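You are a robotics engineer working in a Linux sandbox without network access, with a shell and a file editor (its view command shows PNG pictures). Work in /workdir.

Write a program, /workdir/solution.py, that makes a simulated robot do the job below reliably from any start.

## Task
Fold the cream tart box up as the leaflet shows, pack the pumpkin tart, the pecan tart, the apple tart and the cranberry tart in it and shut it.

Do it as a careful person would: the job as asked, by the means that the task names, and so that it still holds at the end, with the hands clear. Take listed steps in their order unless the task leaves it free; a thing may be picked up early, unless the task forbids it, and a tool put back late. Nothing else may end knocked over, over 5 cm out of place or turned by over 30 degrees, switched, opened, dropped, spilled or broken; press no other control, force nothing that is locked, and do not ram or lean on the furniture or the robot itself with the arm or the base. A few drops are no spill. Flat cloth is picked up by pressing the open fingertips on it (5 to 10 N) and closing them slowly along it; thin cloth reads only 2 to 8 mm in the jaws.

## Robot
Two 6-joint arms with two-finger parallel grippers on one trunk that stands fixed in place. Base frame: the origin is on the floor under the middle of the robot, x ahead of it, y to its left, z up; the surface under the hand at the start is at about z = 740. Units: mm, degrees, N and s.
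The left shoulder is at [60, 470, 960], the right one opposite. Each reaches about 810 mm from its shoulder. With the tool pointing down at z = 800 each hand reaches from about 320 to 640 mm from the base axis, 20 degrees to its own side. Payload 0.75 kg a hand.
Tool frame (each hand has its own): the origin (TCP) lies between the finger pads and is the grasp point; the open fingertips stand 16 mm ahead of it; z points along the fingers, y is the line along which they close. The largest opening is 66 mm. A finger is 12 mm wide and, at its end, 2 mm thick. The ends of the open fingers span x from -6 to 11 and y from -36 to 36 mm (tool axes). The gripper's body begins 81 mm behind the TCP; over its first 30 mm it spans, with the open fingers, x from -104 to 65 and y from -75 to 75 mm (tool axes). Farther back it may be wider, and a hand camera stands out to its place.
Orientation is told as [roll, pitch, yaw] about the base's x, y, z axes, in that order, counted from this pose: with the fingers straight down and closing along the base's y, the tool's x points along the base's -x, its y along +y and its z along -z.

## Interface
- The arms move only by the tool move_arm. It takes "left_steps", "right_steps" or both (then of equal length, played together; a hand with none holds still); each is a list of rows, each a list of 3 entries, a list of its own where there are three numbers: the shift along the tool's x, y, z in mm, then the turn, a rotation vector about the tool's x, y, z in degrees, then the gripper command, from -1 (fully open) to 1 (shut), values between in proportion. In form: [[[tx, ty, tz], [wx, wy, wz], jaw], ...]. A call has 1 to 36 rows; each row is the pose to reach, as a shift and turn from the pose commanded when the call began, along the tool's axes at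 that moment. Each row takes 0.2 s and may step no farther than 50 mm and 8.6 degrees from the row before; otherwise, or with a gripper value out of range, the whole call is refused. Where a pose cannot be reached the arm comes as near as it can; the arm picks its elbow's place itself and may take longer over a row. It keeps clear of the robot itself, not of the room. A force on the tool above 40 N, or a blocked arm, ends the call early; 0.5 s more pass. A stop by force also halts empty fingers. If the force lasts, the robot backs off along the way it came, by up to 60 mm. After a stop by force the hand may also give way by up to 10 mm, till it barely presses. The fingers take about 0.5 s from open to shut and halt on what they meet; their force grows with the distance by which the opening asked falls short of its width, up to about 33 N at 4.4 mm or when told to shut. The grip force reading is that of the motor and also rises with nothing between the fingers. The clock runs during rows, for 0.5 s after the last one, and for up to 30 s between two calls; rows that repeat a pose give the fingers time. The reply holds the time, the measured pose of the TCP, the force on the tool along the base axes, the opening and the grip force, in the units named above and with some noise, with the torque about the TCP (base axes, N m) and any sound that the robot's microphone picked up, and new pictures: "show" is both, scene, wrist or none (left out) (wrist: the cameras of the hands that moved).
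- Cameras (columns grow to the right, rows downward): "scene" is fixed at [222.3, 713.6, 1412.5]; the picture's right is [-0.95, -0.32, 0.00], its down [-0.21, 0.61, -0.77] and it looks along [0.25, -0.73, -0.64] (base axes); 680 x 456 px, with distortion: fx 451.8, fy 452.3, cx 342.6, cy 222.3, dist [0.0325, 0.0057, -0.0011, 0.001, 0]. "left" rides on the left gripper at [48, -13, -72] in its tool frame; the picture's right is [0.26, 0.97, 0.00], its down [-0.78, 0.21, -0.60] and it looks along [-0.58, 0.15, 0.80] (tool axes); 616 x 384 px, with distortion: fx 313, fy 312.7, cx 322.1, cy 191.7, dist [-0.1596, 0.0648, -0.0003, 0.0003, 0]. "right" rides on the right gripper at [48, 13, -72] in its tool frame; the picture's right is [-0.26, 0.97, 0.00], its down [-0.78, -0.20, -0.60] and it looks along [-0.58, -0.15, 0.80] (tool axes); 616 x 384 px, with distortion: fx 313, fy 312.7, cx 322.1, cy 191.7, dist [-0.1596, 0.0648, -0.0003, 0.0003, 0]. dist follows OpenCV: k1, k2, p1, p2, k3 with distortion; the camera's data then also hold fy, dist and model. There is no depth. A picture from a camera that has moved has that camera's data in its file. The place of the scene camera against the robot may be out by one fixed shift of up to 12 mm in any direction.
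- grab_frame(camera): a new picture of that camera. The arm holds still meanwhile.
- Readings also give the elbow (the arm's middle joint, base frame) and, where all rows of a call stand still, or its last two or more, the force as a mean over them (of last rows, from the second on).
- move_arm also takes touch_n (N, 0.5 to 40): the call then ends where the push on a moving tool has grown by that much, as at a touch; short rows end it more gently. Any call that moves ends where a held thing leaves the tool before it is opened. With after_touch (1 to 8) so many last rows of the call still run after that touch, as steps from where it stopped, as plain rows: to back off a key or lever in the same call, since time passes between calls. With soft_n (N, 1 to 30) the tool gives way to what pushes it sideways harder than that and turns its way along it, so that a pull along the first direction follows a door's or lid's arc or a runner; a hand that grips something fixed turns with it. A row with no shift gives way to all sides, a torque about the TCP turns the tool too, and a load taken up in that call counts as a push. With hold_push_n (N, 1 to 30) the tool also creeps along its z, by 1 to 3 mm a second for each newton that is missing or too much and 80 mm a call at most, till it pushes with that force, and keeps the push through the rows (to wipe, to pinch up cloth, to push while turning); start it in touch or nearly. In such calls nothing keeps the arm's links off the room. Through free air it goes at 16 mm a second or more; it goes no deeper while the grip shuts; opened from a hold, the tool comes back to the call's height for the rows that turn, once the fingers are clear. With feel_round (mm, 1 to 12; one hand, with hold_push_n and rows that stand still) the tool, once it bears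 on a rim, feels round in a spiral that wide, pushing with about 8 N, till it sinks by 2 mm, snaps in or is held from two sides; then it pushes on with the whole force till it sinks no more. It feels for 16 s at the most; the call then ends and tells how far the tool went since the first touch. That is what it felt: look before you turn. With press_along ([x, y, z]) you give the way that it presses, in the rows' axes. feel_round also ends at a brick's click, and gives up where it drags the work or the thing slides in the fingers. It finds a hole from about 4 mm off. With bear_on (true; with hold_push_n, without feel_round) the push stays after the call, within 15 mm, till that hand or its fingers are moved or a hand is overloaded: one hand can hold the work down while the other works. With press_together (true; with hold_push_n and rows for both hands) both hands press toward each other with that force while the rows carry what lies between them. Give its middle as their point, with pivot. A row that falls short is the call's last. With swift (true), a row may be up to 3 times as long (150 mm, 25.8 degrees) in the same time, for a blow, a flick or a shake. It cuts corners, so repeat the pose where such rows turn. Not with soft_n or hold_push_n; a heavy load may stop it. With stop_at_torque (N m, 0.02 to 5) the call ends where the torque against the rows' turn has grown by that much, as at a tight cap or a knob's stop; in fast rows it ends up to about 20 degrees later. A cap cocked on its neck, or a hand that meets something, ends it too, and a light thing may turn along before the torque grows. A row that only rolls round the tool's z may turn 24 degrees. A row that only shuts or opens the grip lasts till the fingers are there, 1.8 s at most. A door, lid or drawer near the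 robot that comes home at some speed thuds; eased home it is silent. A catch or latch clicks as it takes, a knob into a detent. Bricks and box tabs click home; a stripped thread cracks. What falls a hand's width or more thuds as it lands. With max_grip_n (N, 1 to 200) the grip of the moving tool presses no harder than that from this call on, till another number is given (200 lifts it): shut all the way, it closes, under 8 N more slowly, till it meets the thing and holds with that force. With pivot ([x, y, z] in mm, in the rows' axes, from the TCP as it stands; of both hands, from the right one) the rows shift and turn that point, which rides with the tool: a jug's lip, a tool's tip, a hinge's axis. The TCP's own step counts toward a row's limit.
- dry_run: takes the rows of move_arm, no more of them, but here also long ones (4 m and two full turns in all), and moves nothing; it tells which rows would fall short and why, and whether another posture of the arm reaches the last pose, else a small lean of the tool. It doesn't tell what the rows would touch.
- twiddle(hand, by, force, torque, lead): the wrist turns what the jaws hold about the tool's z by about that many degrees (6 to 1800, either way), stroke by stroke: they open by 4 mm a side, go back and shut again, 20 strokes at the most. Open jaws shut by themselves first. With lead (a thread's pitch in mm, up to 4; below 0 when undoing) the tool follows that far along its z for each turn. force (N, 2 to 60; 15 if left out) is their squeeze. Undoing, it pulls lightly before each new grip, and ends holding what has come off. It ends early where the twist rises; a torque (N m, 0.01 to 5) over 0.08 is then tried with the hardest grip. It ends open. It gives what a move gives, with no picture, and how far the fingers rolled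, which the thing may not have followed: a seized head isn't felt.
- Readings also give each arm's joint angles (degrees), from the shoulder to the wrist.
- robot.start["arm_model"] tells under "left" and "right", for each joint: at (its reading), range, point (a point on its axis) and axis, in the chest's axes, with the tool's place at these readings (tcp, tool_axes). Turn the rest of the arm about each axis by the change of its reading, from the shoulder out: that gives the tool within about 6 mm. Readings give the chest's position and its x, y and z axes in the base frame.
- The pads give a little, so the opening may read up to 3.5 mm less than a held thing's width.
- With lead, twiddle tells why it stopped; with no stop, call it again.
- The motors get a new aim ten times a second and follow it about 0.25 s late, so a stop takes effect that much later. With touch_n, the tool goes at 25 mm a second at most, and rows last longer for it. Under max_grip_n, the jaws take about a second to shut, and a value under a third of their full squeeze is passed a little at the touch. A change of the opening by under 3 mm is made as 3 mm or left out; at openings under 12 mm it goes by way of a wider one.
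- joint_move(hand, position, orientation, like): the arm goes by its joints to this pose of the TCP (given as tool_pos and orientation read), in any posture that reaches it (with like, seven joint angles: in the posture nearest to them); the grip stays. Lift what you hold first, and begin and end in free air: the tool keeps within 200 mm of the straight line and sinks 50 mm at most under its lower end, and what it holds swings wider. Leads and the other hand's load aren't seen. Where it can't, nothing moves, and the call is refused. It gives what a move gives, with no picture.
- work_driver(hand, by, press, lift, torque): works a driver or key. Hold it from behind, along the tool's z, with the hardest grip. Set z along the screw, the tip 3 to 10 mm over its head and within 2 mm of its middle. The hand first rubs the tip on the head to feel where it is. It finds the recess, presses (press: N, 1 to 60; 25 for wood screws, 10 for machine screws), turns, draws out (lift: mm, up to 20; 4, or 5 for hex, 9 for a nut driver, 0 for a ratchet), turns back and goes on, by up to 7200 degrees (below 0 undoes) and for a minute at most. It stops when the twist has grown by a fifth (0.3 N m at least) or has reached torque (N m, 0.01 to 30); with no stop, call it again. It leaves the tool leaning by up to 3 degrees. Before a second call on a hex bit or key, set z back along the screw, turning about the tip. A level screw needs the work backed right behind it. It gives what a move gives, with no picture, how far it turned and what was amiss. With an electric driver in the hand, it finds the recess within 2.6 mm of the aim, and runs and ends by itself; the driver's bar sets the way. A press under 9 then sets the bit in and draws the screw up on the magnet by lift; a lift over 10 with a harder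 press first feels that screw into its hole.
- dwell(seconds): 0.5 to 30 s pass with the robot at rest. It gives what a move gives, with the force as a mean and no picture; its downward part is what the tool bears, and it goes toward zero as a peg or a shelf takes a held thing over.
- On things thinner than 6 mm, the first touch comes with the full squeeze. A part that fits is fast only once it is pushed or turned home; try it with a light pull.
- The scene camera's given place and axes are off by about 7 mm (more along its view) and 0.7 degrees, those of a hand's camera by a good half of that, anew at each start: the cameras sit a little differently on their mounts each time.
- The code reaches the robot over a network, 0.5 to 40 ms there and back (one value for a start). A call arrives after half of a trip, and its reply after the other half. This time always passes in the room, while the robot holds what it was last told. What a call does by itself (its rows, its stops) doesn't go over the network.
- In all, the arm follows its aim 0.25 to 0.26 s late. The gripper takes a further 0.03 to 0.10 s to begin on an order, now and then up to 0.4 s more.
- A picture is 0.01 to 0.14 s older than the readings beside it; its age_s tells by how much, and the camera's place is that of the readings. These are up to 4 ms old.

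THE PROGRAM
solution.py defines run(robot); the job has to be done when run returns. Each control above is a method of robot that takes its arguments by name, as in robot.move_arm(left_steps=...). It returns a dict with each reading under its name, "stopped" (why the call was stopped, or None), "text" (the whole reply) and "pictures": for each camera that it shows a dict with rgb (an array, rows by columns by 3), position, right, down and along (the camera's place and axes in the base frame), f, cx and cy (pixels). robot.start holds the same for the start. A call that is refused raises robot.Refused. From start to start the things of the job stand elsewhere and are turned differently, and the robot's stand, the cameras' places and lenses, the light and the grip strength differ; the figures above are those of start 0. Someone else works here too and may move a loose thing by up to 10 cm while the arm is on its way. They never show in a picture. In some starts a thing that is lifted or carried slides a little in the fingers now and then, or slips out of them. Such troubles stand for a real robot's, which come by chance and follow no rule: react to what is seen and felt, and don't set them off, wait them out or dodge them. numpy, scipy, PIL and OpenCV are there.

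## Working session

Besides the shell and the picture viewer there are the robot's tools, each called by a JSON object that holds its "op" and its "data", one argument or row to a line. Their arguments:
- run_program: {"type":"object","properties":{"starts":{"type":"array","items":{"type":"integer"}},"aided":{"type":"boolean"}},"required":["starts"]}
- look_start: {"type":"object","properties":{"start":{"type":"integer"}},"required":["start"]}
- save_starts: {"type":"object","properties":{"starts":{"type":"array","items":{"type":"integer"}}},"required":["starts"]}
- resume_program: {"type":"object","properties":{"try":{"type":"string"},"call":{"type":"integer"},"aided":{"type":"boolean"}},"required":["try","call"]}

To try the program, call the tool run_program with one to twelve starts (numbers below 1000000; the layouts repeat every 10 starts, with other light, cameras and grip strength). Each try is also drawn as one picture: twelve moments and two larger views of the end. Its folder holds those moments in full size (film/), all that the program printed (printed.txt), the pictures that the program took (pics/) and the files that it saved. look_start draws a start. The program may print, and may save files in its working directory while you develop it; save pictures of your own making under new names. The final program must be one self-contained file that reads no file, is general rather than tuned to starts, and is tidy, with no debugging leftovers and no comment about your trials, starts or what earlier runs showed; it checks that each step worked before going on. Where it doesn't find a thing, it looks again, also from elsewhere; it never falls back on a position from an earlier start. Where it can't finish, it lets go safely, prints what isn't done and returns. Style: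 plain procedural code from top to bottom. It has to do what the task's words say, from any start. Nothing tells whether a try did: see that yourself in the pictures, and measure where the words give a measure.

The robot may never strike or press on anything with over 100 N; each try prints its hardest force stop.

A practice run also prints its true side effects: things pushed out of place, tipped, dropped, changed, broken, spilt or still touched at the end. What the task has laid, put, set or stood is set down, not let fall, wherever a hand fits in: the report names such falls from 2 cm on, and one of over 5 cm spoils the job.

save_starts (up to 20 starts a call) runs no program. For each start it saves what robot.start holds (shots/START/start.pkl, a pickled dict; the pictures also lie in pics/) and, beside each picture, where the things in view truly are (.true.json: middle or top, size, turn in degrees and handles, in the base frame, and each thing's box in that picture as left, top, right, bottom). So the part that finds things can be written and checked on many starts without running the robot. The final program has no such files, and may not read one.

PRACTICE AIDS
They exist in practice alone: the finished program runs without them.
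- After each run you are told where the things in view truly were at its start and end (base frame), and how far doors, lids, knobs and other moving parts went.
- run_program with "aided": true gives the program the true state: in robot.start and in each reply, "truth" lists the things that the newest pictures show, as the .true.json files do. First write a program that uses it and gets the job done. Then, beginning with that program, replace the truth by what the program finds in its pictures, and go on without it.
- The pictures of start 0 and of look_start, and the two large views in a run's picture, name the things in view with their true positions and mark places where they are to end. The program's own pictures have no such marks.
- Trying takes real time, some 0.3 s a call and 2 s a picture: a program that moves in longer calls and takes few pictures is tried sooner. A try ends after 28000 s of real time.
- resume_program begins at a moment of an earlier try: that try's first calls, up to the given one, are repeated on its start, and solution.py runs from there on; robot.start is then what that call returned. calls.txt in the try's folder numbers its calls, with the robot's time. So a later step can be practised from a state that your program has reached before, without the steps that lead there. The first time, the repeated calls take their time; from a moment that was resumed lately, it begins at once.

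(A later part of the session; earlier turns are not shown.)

```bash
cd /workdir; cat src/z_run.py src/j_steps.py src/i_place.py; cat off.py | head -60; cat runs/097_start1006/calls.txt | head -20; cat runs/097_start1006/pics/081_right.json
```

```text
# ---------------------------------------------------------------- the job

def begin(robot):
    vars(job).update(robot=robot, reply=robot.start, clicks=0, looks=0, holder=None, locked=(),
                     pose=None, angles=dict.fromkeys(PANELS, 0.0), room=[PLATFORM], fixed=[PLATFORM], edge=(X, 0),
                     suited=[], packed=[], tarts={}, woods={}, cache={})
    for hand in HANDS:
        arm[hand] = SimpleNamespace(offset=np.zeros(6), shift=np.zeros(3), mount=np.zeros(6), width=OPEN)
        take_up(hand)
    job.first_views = {camera: make_view(camera, picture) for camera, picture in robot.start['pictures'].items()}


def run(robot):
    begin(robot)
    steps = list_steps()
    try:
        survey([job.first_views['scene']])
        look_for_tarts(list(FILLINGS))
        allot_slots()
        while steps:
            carry_out(steps)
            steps.pop(0)
    except (Trouble, robot.Refused, ValueError) as trouble:
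        print(f'Giving up: {trouble}. Not done: ' + '; '.join(step.words for step in steps) + '.')
        retreat()
    else:
        print('The box is folded, packed and shut.')
    for hand in HANDS:
        try:
            park(hand)
        except (Trouble, robot.Refused) as trouble:
            print(f'The {hand} arm stays where it is: {trouble}.')


# ---------------------------------------------------------------- the leaflet's steps

def edge_height(name):
    R, t = folded(job.angles)[name]
    return (t + R @ (PANELS[name].hinge + free_edge(name) * PANELS[name].outward))[2] - CARD


def list_steps():
    steps = []

    def make(words, name, plan, act, done, after, top=None, follows=False, needs=()):
        """after gives, for each hinge that the step may change, its lowest, its usual and its highest angle.

        A step that follows is done without moving the box; needs are steps that are made up for first if they do not hold.
        """
        step = SimpleNamespace(words=words, name=name, plan=plan, act=act, done=done, after=after, top=top, follows=follows,
                               needs=needs, tried=[])
        expect(step, {**steps[-1].before, **{hinge: a[1] for hinge, a in steps[-1].after.items()}} if steps else job.angles)
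        return step

    def lifting(name, after):
        return make(f'lift the {name}', name, plan_pick, pick, lambda: edge_height(name) > 5, after)

    def folding(name, plan, act, least, after, top=None, needs=()):
        return make(f'fold the {name}', name, plan, act, lambda: job.angles[name] >= least, after, top, needs=needs)

    def shutness():
        return job.angles['back wall'] + job.angles['lid']

    def is_creased():
        """After a roll that has failed, the crease is made afresh."""
        fresh = len(creasing.tried) > len(rolling.tried) or job.angles['front wall'] > 78
        return fresh and job.angles['wall top'] + job.angles['inner wall'] > 60

    for side in SIDES:
        steps.append(lifting(side, {side: (0, 18, 45)}))
        steps.append(folding(side, plan_side, fold_side, 85, {**dict.fromkeys(family(side), (-55, -38, 10)), side: (0, 93, 120)}, 163))
    for ear in FRONT_EARS + BACK_EARS:
        steps.append(folding(ear, plan_ear, fold_ear, 82 + 2 * (ear in BACK_EARS), {ear: (-55, 89, 120), PANELS[ear].parent: (60, 83, 105)}, 156))
    # a side that leans out lifts its ear into the way of the wall top
    for side in SIDES:
        steps.append(make(f'stand the {side} upright', side, plan_side, stand_side, lambda side=side: job.angles[side] > 85, {side: (70, 90, 100)}, 100))
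    upright = steps[-2:]
    steps.append(lifting('inner wall', {'front wall': (0, 0, 18), 'wall top': (0, 8, 20), 'inner wall': (0, 4, 40)}))
    steps.append(folding('front wall', plan_raise, raise_front, 25,
                         {'front wall': (0, 45, 80), 'wall top': (0, 8, 30), 'inner wall': (0, 18, 60),
                          **dict.fromkeys(SIDES, (72, 87, 96)), **dict.fromkeys(FRONT_EARS, (70, 85, 98))}))
    creasing = make('crease the wall top', 'wall top', plan_crease, crease_front, is_creased,
                    {'front wall': (0, 30, 60), 'wall top': (0, 70, 90), 'inner wall': (0, 20, 130)})
    steps.append(creasing)
    rolling = make('roll the inner wall in and lock it', 'inner wall', plan_roll, roll_front, lambda: bool(job.locked),
                   {'front wall': (20, 90, 96), 'wall top': (0, 86, 90), 'inner wall': (20, 93, 185), **dict.fromkeys(SIDES, (75, 90, 96)),
                    **dict.fromkeys(FRONT_EARS, (80, 90, 100)), **dict.fromkeys(BACK_EARS, (70, 89, 100))}, needs=upright + [creasing])
    steps.append(rolling)
    steps.append(lifting('lid flap', {'lid flap': (0, 19, 45)}))
    lid = {'back wall': (0, 42, 66), 'lid': (-6, 14, 36), 'lid flap': (-30, 15, 36)}
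    needs = [folding(ear, plan_ear, fold_ear, 84, {ear: (50, 90, 120)}, 125) for ear in BACK_EARS]
    steps.append(folding('back wall', plan_lift, lift_lid, 20, {**lid, **dict.fromkeys(BACK_EARS, (70, 89, 100))}, needs=needs))
    for wing in WINGS:
        steps.append(folding(wing, plan_wing, clamp_fold, 90, {**lid, 'lid flap': (-40, 0, 30), wing: (0, 93, 120)}, 168))
    steps.append(folding('lid flap', plan_flap, clamp_fold, 58, {**lid, 'back wall': (0, 17, 60), 'lid flap': (-30, 75, 100)}, 138))
    for k, kind in enumerate(FILLINGS):
        steps.append(make(f'pack the {kind} tart', kind, plan_put, pack, functools.partial(is_packed, kind), {}, follows=k > 0))
    lid = {'back wall': (0, 22, 66), 'lid': (-6, 18, 60), 'lid flap': (-30, 68, 100)}
    needs = [folding(wing, plan_wing, clamp_fold, 87, {**lid, wing: (30, 93, 120)}, 168) for wing in WINGS]
    needs.append(make('set the lid and its flap right', 'lid flap', plan_flap, clamp_fold,
                      lambda: job.angles['lid flap'] > 50 and job.angles['lid'] < 26, lid, 138))
    steps.append(make('shut the lid', 'lid', plan_shut, shut, lambda: shutness() > 168,
                      {'back wall': (10, 88, 93), 'lid': (10, 92, 98), 'lid flap': (60, 86, 100), **dict.fromkeys(WINGS, (50, 92, 110))},
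                      follows=True, needs=needs))
    steps.append(make('press the lid home', 'lid', plan_press, press, lambda: shutness() > max(179 - 3 * len(pressing.tried), 173),
                      {'back wall': (80, 88, 93), 'lid': (75, 92, 98)}, follows=True))
    pressing = steps[-1]
    return steps


def retreat():
    """Open the fingers and take both hands up and away."""
    for hand in sorted(HANDS, key=lambda hand: hand == job.holder):
        try:
            move(hand, [(None, None, None, NO_FORCE)], newtons=13)
            if arm[hand].width < 25 and opening(hand) > 0.8:
                grip(hand, min(opening(hand) + 15, OPEN), rest=1, max_grip_n=200)
            shift(hand, 6 * Z)
            if air(hand, joints(hand), other=False) < 25:
                lift_off(hand, 120, back=25 * (hand != job.holder))
        except (Trouble, job.robot.Refused) as trouble:
            print(f'Backing off: {trouble}.')
    job.holder = None


def check(step, finished):
    """Look at what a step has done."""
    ranges = {hinge: (low, high) for hinge, (low, _, high) in step.after.items()}
    before, usual = dict(job.angles), {**job.angles, **{hinge: a[1] for hinge, a in step.after.items()}}
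    try:
        job.angles = usual if finished else before
        look(ranges, wide=not finished)
    except Trouble:
        job.angles = before if finished else usual
        look(ranges, wide=True)
    if step.act is pack:
        look_for_tarts([step.name] if finished else list(FILLINGS))
    if step.act is roll_front and job.clicks >= TABS and job.angles['front wall'] > 83:
        job.locked = FRONT + SIDES + FRONT_EARS
        job.angles.update({hinge: usual[hinge] for hinge in job.locked})


def attempt(steps):
    """Try the first of these steps once and look at what has come of it."""
    step, finished = steps[0], False
    job.tried = step.tried
    try:
        if not step.follows or step.words not in job.suited:
            make_room(steps)
        if step.act is pack:
            pack(step.name)
        else:
            chosen = choose(step.plan(job.angles, step.name, step.top))
            step.tried.append((chosen.hand, chosen.way[1][1]))
            step.act(chosen)
        let_go()
        finished = True
    except (Trouble, job.robot.Refused) as trouble:
        print(f'Trying to {step.words}: {trouble}.')
        retreat()
    check(step, finished)
    if step.top and finished and job.angles[step.name] > 50:
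        step.top = min(step.top + 1.2 * (step.after[step.name][1] - job.angles[step.name]), 170)


def carry_out(steps):
    """Do the first of these steps, and again if the pictures show that it has not held."""
    step, job.doubted = steps[0], np.zeros(3)
    for _ in range(6):
        if step.done():
            return
        for k, need in enumerate(step.needs):
            if not need.done():
                attempt(step.needs[k:] + steps)
        attempt(steps)
    if not step.done():
        raise Trouble(f'could not {step.words}')


# ---------------------------------------------------------------- sliding the box to where the hands reach

PLACES = lattice(np.arange(300, 521, 20), np.arange(-100, 221, 25), np.arange(-30, 71, 12))


def suits(plan, poses):
    """How well each of these places of the box suits a step."""
    score = 2 * standing_room(plan.boxes, poses, job.room) - 20
    live = score > -18
    if live.any():
        score[live] = np.minimum(score[live], np.max([s[0].max((1, 2)) for s in rate(plan, poses[live], 3).values()], 0))
    return np.where(live, score, -99)


def standing_walls():
    return [name for name in SIDES + ('front wall',) * bool(job.locked) if 65 < job.angles[name] < 110]


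def best_places(steps):
    """Places for the box, best first, that suit as many of the coming steps as can be done without moving it again."""
    places = PLACES if standing_walls() else lattice(np.arange(300, 521, 10), np.arange(-100, 221, 15), job.pose[2:])
    worst, total = np.zeros((2, len(places)))
    for k, step in enumerate(steps):
        try:
            loss = (step.scores() if places is PLACES else suits(step.nominal(), places)) - step.scores().max()
        except Trouble:     # that is for the step itself to deal with
            break
        if k and np.minimum(worst, loss).max() < -4 and not step.follows:
            break
        worst, total = np.minimum(worst, loss), total + loss
    way = np.abs(places - job.pose) @ [1 / 100, 1 / 100, 1 / 20]
    return places[np.argsort(-(worst + total / 4 - way))[:12]]


def drag_path(goal):
    """Places that the box can slide through to the goal without touching anything, or None."""
    boxes = [shape(job.angles)]
    need = min(8, standing_room(boxes, job.pose[None], job.room)[0] - 0.5)
    detours = lattice((0, -40, 40, -80), (0, -40, 40, 80), (0, -15, 15))
    for detour in detours[np.argsort(np.abs(detours).sum(1))]:
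        middle = (job.pose + goal) / 2 + detour
        path = np.vstack([np.linspace(job.pose, middle, 9)[:-1], np.linspace(middle, goal, 9)])
        if standing_room(boxes, path, job.room).min() >= need:
            return path
    return None


def follow(choices, path):
    """The hand and the choice with which it goes farthest along the path, and the places that it gets through."""
    choices, found = task(choices).work, []
    for hand in HANDS:
        room, posture = reach_room(hand, choices, path, job.room)
        room = np.minimum.accumulate(np.where(posture == posture[0], np.minimum(room, [c.clear for c in choices]), -1))
        found += [((r > 3).sum(), r[r > 3].min(initial=ENOUGH) - c.cost, hand, c.way, k) for c, r, k in zip(choices, room.T, posture[0])]
    count, _, hand, way, posture = max(found, key=lambda f: f[:2])
    if count < 3:
        raise Trouble('no hand can move the box')
    get_ready(SimpleNamespace(hand=hand, way=way, posture=posture, help=None))
    return hand, way, np.vstack([job.pose, path[1:count]])


def drag(path):
    """Press the fingertips on the floor of the flat blank and slide it along the path."""
    box, choices = shape(job.angles), []
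    for heading, lean in itertools.product(range(0, 360, 20), (0, 15, -15, 30, -30)):
        R = turn(Z, heading) @ turn(Y, lean) @ DOWN
        down = spot(standing(R, OPEN, 0, 2 * CARD * Z), R, OPEN, box)
        choices.append(option(abs(lean) / 6, [raised(down), down]))
    hand, way, path = follow(choices, path)
    p, R, *_ = way[-1]
    go(hand, [(p + 15 * Z, R, OPEN, NO_FORCE)], step=30)
    go(hand, [(p + 2 * Z, R, OPEN, NO_FORCE), (p, R, OPEN, -22 * Z)], step=8, rest=1, newtons=7)
    pulls = 6 * unit(np.diff(path, axis=0) * [1, 1, 0] + 1e-6) - 22 * Z
    move(hand, [(*placed(way[-1:], pose)[0][:3], pull) for pose, pull in zip(path[1:], pulls)], step=10, gliding=True)
    job.pose = path[-1]
    lift_off(hand)


def carry(path):
    """Take a standing wall by its faces and draw the box along the path."""
    box, choices = shape(job.angles), []
    for name, offset, slant, flip in itertools.product(standing_walls(), (0, -35, 35), LEANS, FLIPS):
        panel, (Q, t) = PANELS[name], box.places[name]
        R, tip = Q @ tool_axes(turn(Z, slant) @ -panel.outward, flip * Z), panel.hinge + 32 * panel.outward + offset * panel.axis
        down = spot(t + Q @ tip - R @ fingertip(0, 0) + 3 * Y * (name == 'front wall'), R, 26, box, family(name))
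        choices.append(option(abs(slant) / 6 + abs(offset) / 20, [raised(down), down]))
    hand, way, path = follow(choices, path)
    go(hand, way[-1:], step=14)
    grip(hand, 0, rest=1, max_grip_n=200)
    if not 1 < opening(hand) < 14:
        raise Trouble('the fingers missed the wall')
    lifted = [(way[-1][0] + 2 * Z, way[-1][1], 0, NO_FORCE)]
    move(hand, [placed(lifted, pose)[0] for pose in path], step=12, degrees=3)
    inside = {kind: in_frame(job.pose, middle) for kind, middle in job.tarts.items() if is_packed(kind)}
    job.pose = path[-1]
    job.tarts.update({kind: on_table(middle) for kind, middle in inside.items()})
    furnish()
    shift(hand, -2 * Z, rest=1)
    grip(hand, 26, rest=1)
    lift_off(hand)


def expect(step, angles):
    """Lay a step out for a box that comes to it with these angles; both results are worked out when first asked for."""
    step.before = dict(angles)
    step.nominal = functools.cache(lambda: step.plan(step.before, step.name, step.top))
    step.scores = functools.cache(lambda: suits(step.nominal(), PLACES))


def make_room(steps):
    """Slide the box elsewhere if the first of these steps, with those that must follow it there, cannot well be done where it is."""
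    group = steps[:1] + list(itertools.takewhile(lambda step: step.follows, steps[1:]))
    job.suited = [step.words for step in group]
    for tolerance in (6, 9, 12):
        for step in group:
            expect(step, job.angles)
        if all(suits(step.nominal(), job.pose[None])[0] > step.scores().max() - tolerance for step in group):
            return
        path = next((path for path in map(drag_path, best_places(steps)) if path is not None), None)
        if path is None or np.abs(path[-1] - path[0]).max() < 4:
            return
        (carry if standing_walls() else drag)(path)
        look(wide=True)
import numpy as np, cv2, dev, glob, pickle, time, copy
import main as M
from main import *
from mont import mont
def fresh():
    job.pose=None; job.angles=dict.fromkeys(PANELS,0.); job.room=[PLATFORM]; job.packed=[]; job.holder=None; job.cache={}; job.locked=(); job.edge=(X,0); job.fixed=[PLATFORM]; job.woods={}
    for h in HANDS: arm[h]=SimpleNamespace(offset=np.zeros(6),shift=np.zeros(3),mount=np.zeros(6),width=OPEN)
def views_of(L,pred=lambda d:True):
    out=[]
    for d in L:
        if 'left_tool_pos' in d['r']: job.reply=d['r']
        for c,p in (d['r'].get('pictures') or {}).items():
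            if pred(d): v=make_view(c,p); v.d=d; out.append(v)
    return out
def draw(v,x,without=(),k=1,label=''):
    im=cv2.resize(np.ascontiguousarray(v.rgb[...,::-1]).astype(np.uint8),None,fx=k,fy=k,interpolation=cv2.INTER_CUBIC)
    e=outline_in(v,x,without); o,c=seek_edges(v,e,2)
    for p,cl,cr in zip(e.pixels,c,e.crisp): cv2.circle(im,tuple(np.round(((p+.5)*k-.5)*8).astype(int)),int(8*(1+k/3)),((0,200,0) if cr else (255,128,0)) if cl>.5 else ((0,0,255) if cr else (255,0,255)),-1,cv2.LINE_AA,3)
    cv2.putText(im,f"{v.d['n'] if hasattr(v,'d') else ''} {label}",(5,22),0,.7,(0,255,255),2)
    return im
def truepose(L):
    for d in L:
        for t in d['r'].get('truth') or []:
            if t['name']=='cream tart box': return np.array([*t['centre'][:2],t['yaw']],float)
def truth_of(L):
    T={}
    for d in L:
        for t in d['r'].get('truth') or []: T[t['name']]=t
    return T
1 1.9 s joint_move
2 3.4 s joint_move
3 4.4 s dwell
4 4.4 s grab_frame
5 5.8 s joint_move
6 6.8 s dwell
7 6.8 s grab_frame
8 8.1 s joint_move
9 9.1 s dwell
10 9.2 s grab_frame
11 10.5 s joint_move
12 11.5 s dwell
13 11.6 s grab_frame
14 11.6 s grab_frame
15 18.3 s joint_move
16 19.3 s dwell
17 19.3 s grab_frame
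18 22.0 s joint_move
19 23.0 s dwell
20 23.0 s grab_frame
{"position": [462.7, 66.9, 972.0], "right": [0.3123, -0.9174, -0.2469], "down": [-0.9183, -0.358, 0.1689], "along": [-0.2433, 0.1739, -0.9542], "f": 313.0, "cx": 322.1, "cy": 191.7, "fy": 312.7, "dist": [-0.1596, 0.0648, -0.0003, 0.0003, 0], "model": "radial", "age_s": 0.109}
```

```bash
cd /workdir; cat src/a_arm.py
```

```text
"""Fold the tart box, pack the four tarts in it and shut it.

The arms are first calibrated on the flat blank. After that a model of the box (its place and
its hinge angles) is fitted to the hand cameras' pictures around every step. The steps are laid
out in the box's own frame and given to whichever hand reaches them; the other one holds the box.
Units: mm, degrees, N.
"""
import functools
import itertools
import re
from types import SimpleNamespace

import cv2
import numpy as np
from scipy.optimize import least_squares
from scipy.spatial.transform import Rotation

TABLE = 740.0
X, Y, Z = np.eye(3)
NO_FORCE = np.zeros(3)
HANDS = ('left', 'right')
OTHER = {'left': 'right', 'right': 'left'}
MIRROR = {'left': -1, 'right': 1}

job = SimpleNamespace()     # the robot, its last reply and what is known of the things
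arm = {}                    # each arm's calibration and what it was last told


class Trouble(Exception):
    """A step did not go as planned."""


# ---------------------------------------------------------------- geometry

def unit(v):
    return np.asarray(v, float) / np.linalg.norm(v, axis=-1, keepdims=True)


def turn(axis, degrees):
    """Rotation matrix, or a stack of them, about a unit axis."""
    x, y, z = axis
    K = np.array([[0, -z, y], [z, 0, -x], [-y, x, 0]])
    a = np.radians(np.asarray(degrees, float))[..., None, None]
    return np.eye(3) + np.sin(a) * K + (1 - np.cos(a)) * (K @ K)


def spin(vector):
    return Rotation.from_rotvec(vector, degrees=True).as_matrix()


def spin_of(R):
    return Rotation.from_matrix(R).as_rotvec(degrees=True)


def tool_axes(z, y):
    """Axes of a tool that points along z and closes as nearly along y as it can."""
    z = unit(z)
    y = unit(y - z * np.dot(y, z))
    return np.column_stack([np.cross(y, z), y, z])


def block(R, t, low, high):
    """A solid block as axes, middle and half sizes."""
    low, high = np.array(low, float), np.array(high, float)
    return R, t + R @ ((low + high) / 2), (high - low) / 2


def distance(points, blocks):
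    """Distance of each point from the nearest block, negative inside."""
    nearest = np.full(points.shape[:-1], 1e3)
    for R, middle, half in blocks:
        d = np.abs((points - middle) @ R) - half
        outside = np.sqrt((np.maximum(d, 0) ** 2).sum(-1))
        nearest = np.minimum(nearest, outside + np.minimum(d.max(-1), 0))
    return nearest


# ---------------------------------------------------------------- the arms

DOWN = np.diag([-1.0, 1.0, -1.0])
SHOULDER = {'left': np.array([60, 470, 960.0]), 'right': np.array([60, -470, 960.0])}
UPPER_ARM, FOREARM, HAND = np.array([60, 0, 300.0]), 300.0, 199.8
JOINT_LOW = np.array([-175, -104, 2, -175, -105, -175.0])
JOINT_HIGH = np.array([175, 70, 178, 175, 126, 175.0])
PLATFORM = block(np.eye(3), np.zeros(3), (-300, -900, 795), (190, 900, 832))
OPEN = 66.0


def chain(hand, q):
    """Joint axes, elbow, wrist and tool axes at these joint angles."""
    q, s = np.moveaxis(np.asarray(q, float), -1, 0), MIRROR[hand]
    A = turn(Z, s * q[0]) @ turn(Y, q[1])
    B = A @ turn(Y, q[2])
    C = B @ turn(Z, s * q[3])
    R = C @ turn(Y, q[4]) @ turn(Z, s * q[5])
    elbow = SHOULDER[hand] + A @ UPPER_ARM
    axes = (s * Z, A[..., 1], A[..., 1], s * B[..., 2], C[..., 1], s * R[..., 2])
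    return axes, elbow, elbow + B[..., 2] * FOREARM, R


def forward(hand, q):
    _, _, wrist, R = chain(hand, q)
    return wrist + R[..., 2] * HAND, R


def tool_pose(hand, q):
    p, R = forward(hand, q)
    return p + arm[hand].shift, R


def inverse(hand, p, R):
    """Joint angles for tool poses in both wrist postures (first axis), and the room left to the limits."""
    s, upper = MIRROR[hand], np.linalg.norm(UPPER_ARM)
    bend = np.degrees(np.arctan2(UPPER_ARM[0], UPPER_ARM[2]))
    w = p - arm[hand].shift - R[..., 2] * HAND - SHOULDER[hand]
    reach = np.linalg.norm(w, axis=-1)
    e = np.arccos(np.clip((reach ** 2 - upper ** 2 - FOREARM ** 2) / (2 * upper * FOREARM), -1, 1))
    q1 = s * np.degrees(np.arctan2(w[..., 1], w[..., 0]))
    q2 = np.degrees(np.arctan2(np.hypot(w[..., 0], w[..., 1]), w[..., 2])
                    - np.arctan2(FOREARM * np.sin(e), upper + FOREARM * np.cos(e))) - bend
    q3 = np.degrees(e) + bend
    M = turn(Y, -q2 - q3) @ turn(Z, -s * q1) @ R
    q4 = s * np.degrees(np.arctan2(M[..., 1, 2], M[..., 0, 2]))
    q5 = np.degrees(np.arccos(np.clip(M[..., 2, 2], -1, 1)))
    q6 = s * np.degrees(np.arctan2(M[..., 2, 1], -M[..., 2, 0]))
    q = np.array([np.stack([q1, q2, q3, q4, q5, q6], -1),
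                  np.stack([q1, q2, q3, q4 % 360 - 180, -q5, q6 % 360 - 180], -1)])
    read = q - arm[hand].offset
    limits = np.minimum(read - JOINT_LOW, JOINT_HIGH - read).min(-1)
    return q, np.minimum(np.minimum(603 - reach, 1.5 * (q5 - 12)), 3 * (limits - 1))


def nearest_joints(hand, p, R, near):
    q, room = inverse(hand, p, R)
    k = np.abs(q - near).sum(-1).argmin()
    return q[k], room[k]


def read_joints(hand):
    """The motors' angles; the tool's reading has more digits than theirs, so it is used to refine them."""
    rough = np.delete(np.asarray(job.reply[hand + '_joint angles'], float), 2)
    R = Rotation.from_euler('xyz', job.reply[hand + '_orientation'], degrees=True).as_matrix() @ DOWN
    fine, _ = nearest_joints(hand, job.reply[hand + '_tool_pos'] + arm[hand].shift, R, rough)
    return fine if np.abs(fine - rough).max() < 1 else rough


def joints(hand):
    return read_joints(hand) + arm[hand].offset


def measured(hand):
    return tool_pose(hand, joints(hand))


def joint_torque(hand, q, loads):
    """Torques (N m) from forces given as (point, force, number of joints that bear it)."""
    axes, elbow, wrist, _ = chain(hand, q)
    pivots = (SHOULDER[hand], SHOULDER[hand], elbow, wrist, wrist, wrist)
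    return sum(np.einsum('ij,ij->i', axes, np.cross(point - np.array(pivots), force)) * (np.arange(6) < n)
               for point, force, n in loads) / 1000


def weight_torque(hand, q):
    _, elbow, wrist, R = chain(hand, q)
    return joint_torque(hand, q, [(0.35 * SHOULDER[hand] + 0.65 * elbow, -7.85 * Z, 2),
                                  ((elbow + wrist) / 2, -7.36 * Z, 3), (wrist + R @ [-8, 0, 80], -7.85 * Z, 6)])


def push_torque(hand, q, force):
    p, R = forward(hand, q)
    return joint_torque(hand, q, [(p + 16 * R[:, 2], force, 6)])


COMPLIANCE = np.array([0.65, 0.125, 0.14, 0.4, 0.3, 0.5])
SAG, SAG_AT_REST = np.array([0, 0.137, 0.11, 1.0, 0.4, 0]), np.array([0, 0.18, 0, 0, 0, 0])
DRAG, DRAG_BY_LOAD = np.array([0.12, 0.17, 0, 0.15, 0.25, 0.2]), np.array([0, 0.092, 0.13, 0, 0, 0])


def motor_pose(hand, q, slide, force=NO_FORCE):
    """The pose to ask for so that the soft joints come to q, sliding this way and pushing so hard."""
    weight, push = weight_torque(hand, q), push_torque(hand, q, force)
    friction = DRAG + DRAG_BY_LOAD * np.abs(weight - push)
    lead = COMPLIANCE * push - SAG * weight - SAG_AT_REST + friction * slide
    return forward(hand, q - arm[hand].offset + lead)


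def take_up(hand):
    """Go on from where the arm really is."""
    a = arm[hand]
    a.q, a.slide, a.force = joints(hand), np.zeros(6), NO_FORCE
    a.p, a.R = measured(hand)
    a.sent = motor_pose(hand, a.q, a.slide)


def keep(reply):
    job.reply = reply
    job.clicks += sum(line.count('click') for line in reply['text'].lower().split('\n') if 'heard' in line)
    return reply


def wait(seconds):
    keep(job.robot.dwell(seconds=seconds))


def opening(hand):
    return job.reply[hand + '_opening']


def move(hand, way, step=25.0, degrees=6.0, rest=0, newtons=4.0, gliding=False, **options):
    """Move through waypoints (place, axes, opening, force); what is left out or None stays as it is."""
    a, rows = arm[hand], []
    last = (a.p, a.R, a.width, a.force)
    for point in way:
        point = [old if new is None else np.asarray(new, float) for new, old in zip((*point, None, None, None), last)]
        twist = spin_of(last[1].T @ point[1])
        count = max(1, int(np.ceil(max(np.linalg.norm(point[0] - last[0]) / step, np.linalg.norm(twist) / degrees,
                                       np.linalg.norm(point[3] - last[3]) / newtons) - 1e-6)))
        for t in np.arange(1, count + 1) / count:
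            p, _, width, force = (old + t * (new - old) for new, old in zip(point, last))
            rows.append((p, last[1] @ spin(twist * t), float(width), force))
        last = point
    rows += rows[-1:] * rest
    states, q, slide = [], a.q, a.slide
    wound = q + COMPLIANCE * push_torque(hand, q, a.force)
    for p, R, width, force in rows:
        before, (q, room) = q, nearest_joints(hand, p, R, q)
        if (room < -3 and abs(q[4]) > 12) or np.abs(q - before).max() > 60:
            raise Trouble(f'the {hand} arm does not reach')
        push = push_torque(hand, q, force)
        slide = np.clip(slide + (q + COMPLIANCE * push - wound) / 0.12, -1, 1)
        slide = np.where((np.abs(push) > 1.5) & (force[2] < -10) & (not gliding), np.sign(push), slide)
        wound = q + COMPLIANCE * push
        states.append(dict(p=p, R=R, width=width, force=force, q=q, slide=slide, sent=motor_pose(hand, q, slide, force)))
    play(hand, states, **options)


def play(hand, states, **options):
    """Send the motors through these states, with rows in between where a step would be too long.

    The way is taken up again if it was only cut short by card slipping in the jaws or by a jolt on the hand that holds the box.
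    """
    a, other, stops = arm[hand], OTHER[hand], 0
    while states:
        (p0, R0), rows = a.sent, []
        while len(rows) < min(36, len(states)):
            (p, R), state = states[len(rows) - 1]['sent'] if rows else a.sent, states[len(rows)]
            by, twist = state['sent'][0] - p, spin_of(R.T @ state['sent'][1])
            if np.linalg.norm(by) > 45 or np.linalg.norm(twist) > 8:
                states.insert(len(rows), {**state, 'sent': (p + by / 2, R @ spin(twist / 2))})
            else:
                rows.append([((p + by - p0) @ R0).tolist(), spin_of(R0.T @ state['sent'][1]).tolist(),
                             float(np.clip(1 - 2 * state['width'] / OPEN, -1, 1))])
        reply, done = keep(job.robot.move_arm(**{hand + '_steps': rows}, **options)), len(rows)
        vars(a).update(states[done - 1])
        if reply['stopped'] or 'out of reach' in reply['text']:
            why, held, stops = reply['stopped'] or 'out of reach', dict(vars(arm[other])), stops + 1
            for each in HANDS if reply['stopped'] else [hand]:
                take_up(each)
            row = re.search(r'row (\d+)', why)
            if stops > 2 or not row or not ('held thing left' in why or (f'{other} hand' in why and held['force'].any())):
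                raise Trouble(f'the {hand} arm did not get through: {why}')
            if held['force'].any():
                play(other, [held])
            done = int(row.group(1)) - 1
        states = states[done:]


def grip(hand, width, rest=0, **options):
    move(hand, [(None, None, width)], rest=rest, **options)


def shift(hand, by, **options):
    move(hand, [(arm[hand].p + by,)], **options)


def swing(hand, q):
    """Go to these joint angles by one joint move."""
    a = arm[hand]
    slide = np.sign(q - joints(hand))
    p, R = motor_pose(hand, q, slide)
    reply = keep(job.robot.joint_move(
        hand=hand, position=p.tolist(), like=np.insert(q - a.offset, 2, 0).tolist(),
        orientation=Rotation.from_matrix(R @ DOWN).as_euler('xyz', degrees=True).tolist()))
    if reply['stopped'] or np.abs(joints(hand) - q).max() > 6:
        for each in HANDS if reply['stopped'] else [hand]:
            take_up(each)
        raise Trouble(f'the {hand} arm did not get there: {reply["stopped"]}')
    a.sent, a.q, a.slide, a.force = (p, R), q, slide, NO_FORCE
    a.p, a.R = tool_pose(hand, q)


# ---------------------------------------------------------------- the hand's shape and free air

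HAND_BLOCKS = (((-20, -76, -97), (20, 76, -71)), ((-32, -36, -200), (32, 36, -95)),
               ((-112, -22, -135), (-20, 22, -88)), ((20, -35, -100), (65, 35, -68)))
HAND_BALLS = np.array([(0, y, -84, 24) for y in (-58, -29, 0, 29, 58)] + [(0, 0, z, 43) for z in (-118, -158, -198)]
                      + [(-48, 0, -112, 32), (-88, 0, -112, 32), (44, -14, -84, 27), (44, 14, -84, 27)], float)
FINGER_BALLS = np.array([(2, 2, 9, 8), (2, 5, -6, 12), (1, 8, -26, 17), (0, 10, -52, 19)], float)


def crust(low, high):
    grid = [np.linspace(a, b, int(np.ceil((b - a) / 22)) + 1) for a, b in zip(low, high)]
    points = np.stack(np.meshgrid(*grid), -1).reshape(-1, 3)
    return points[((points == low) | (points == high)).sum(1) >= 2]


HAND_POINTS = np.vstack([crust(*b) for b in HAND_BLOCKS])


def finger_points(width, side=0):
    """Points on the edges of one finger (side 1 or -1) or of both (0)."""
    if not side:
        return np.vstack([finger_points(width, 1), finger_points(width, -1)])
    depth = np.array([0, 1, 2, 3, 4, 5.5, 7, 8.5, 10, 12, 14, 16, 18, 20, 23, 25, 28, 31, 34, 37, 40, 45, 50, 60, 72, 85])
    taper = np.minimum(depth, 45)
    return np.vstack([np.column_stack([x, side * (width / 2 + y), 16 - depth])
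                      for x in (-3 - 0.31 * taper, 8 + 0.22 * taper) for y in (0 * taper, 2 + 0.38 * taper)])


def fingertip(width, side):
    return np.array([2.5, side * width / 2, 16])


def hand_balls(p, R, width):
    """Middles and radii of balls that fill the hand."""
    finger = FINGER_BALLS + [0, width / 2, 0, 0]
    balls = np.vstack([HAND_BALLS, finger, finger * [1, -1, 1, 1]])
    return p[..., None, :] + balls[:, :3] @ np.swapaxes(R, -1, -2), balls[:, 3]


def arm_balls(hand, q, width):
    _, elbow, wrist, R = chain(hand, q)
    middles, radii = hand_balls(wrist + R[..., 2] * HAND, R, width)
    forearm = np.stack([wrist + t * (elbow - wrist) for t in (0.2, 0.4, 0.6, 0.8, 1)], -2)
    return np.concatenate([middles, forearm], -2) + arm[hand].shift, np.r_[radii, [42] * 5]


def ball_gap(balls, others):
    """Least gap between each set of balls and one other set."""
    (a, ra), (b, rb) = balls, others
    squared = (a ** 2).sum(-1)[..., None] + (b ** 2).sum(-1) - 2 * a @ b.T
    return (np.sqrt(np.maximum(squared, 0)) - ra[:, None] - rb).min((-1, -2))


def air(hand, q, other=True):
    """Gap between the arm at these joint angles and everything else."""
    middles, radii = balls = arm_balls(hand, q, arm[hand].width)
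    gap = (np.minimum(distance(middles, job.room + box_blocks()), middles[..., 2] - TABLE) - radii).min(-1)
    if other:
        gap = np.minimum(gap, ball_gap(balls, arm_balls(OTHER[hand], joints(OTHER[hand]), arm[OTHER[hand]].width)))
    return gap


def between(q0, q1, count=21):
    return np.linspace(q0, q1, count, axis=-2)


def route(hand, goal):
    """Joint angles to go through so that the arm gets to the goal through free air, or None."""
    start = joints(hand)
    need = min(30, air(hand, start) - 2, air(hand, goal) - 2)
    if air(hand, goal) < 5:
        return None
    if air(hand, between(start, goal)).min() >= need:
        return [goal]
    random = np.random.default_rng(0)
    for spread in (0.5, 1, 2):
        noise = random.normal(size=(150, 6)) * [15, 12, 15, 30, 25, 30] * spread - [0, 8, 0, 0, 0, 0]
        for first, second in ((0.5, 0.5), (0, 1)):
            stops = [np.clip(start + t * (goal - start) + noise, JOINT_LOW + 8, JOINT_HIGH - 8) for t in (first, second)]
            legs = [between(a, b, 13) for a, b in zip([start] + stops, stops + [goal])]
            fine = air(hand, np.concatenate(legs, -2)).min(-1) >= need
            fine &= np.all([(np.abs(q[:, 4]) > 15) & (q[:, 2] > 25) for q in stops], 0)
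            if fine.any():
                k = np.where(fine, np.abs(noise).sum(1), np.inf).argmin()
                return [q[k] for q in stops[:1 + (first != second)]] + [goal]
    return None


def parked(hand):
    s = -MIRROR[hand]
    return inverse(hand, np.array([330, s * 340, 1020.0]), tool_axes([0.3, -0.2 * s, -1], [0.5 * s, 1, 0]))[0][0]


def travel(hand, goal):
    """Go to these joint angles through free air; the other arm gives way unless it holds the box."""
    other = OTHER[hand]
    stops = route(hand, goal)
    if job.holder != other and (stops is None or len(stops) > 2):
        for q in route(other, parked(other)) or []:
            fly(other, q)
        stops = route(hand, goal)
    if stops is None:
        raise Trouble(f'no free way for the {hand} arm')
    for q in stops:
        fly(hand, q)


def fly(hand, q):
    """A joint move, in two parts where the tool would swing wide or low."""
    path = between(joints(hand), q)
    p = forward(hand, path)[0]
    if np.linalg.norm(p - np.linspace(p[0], p[-1], len(p)), axis=1).max() > 150 or p[:, 2].min() < p[[0, -1], 2].min() - 35:
        middle = path[7:14]
        fly(hand, middle[np.abs(middle[:, 4]).clip(0, 30).argmax()])
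        fly(hand, q)
    else:
        swing(hand, q)
```

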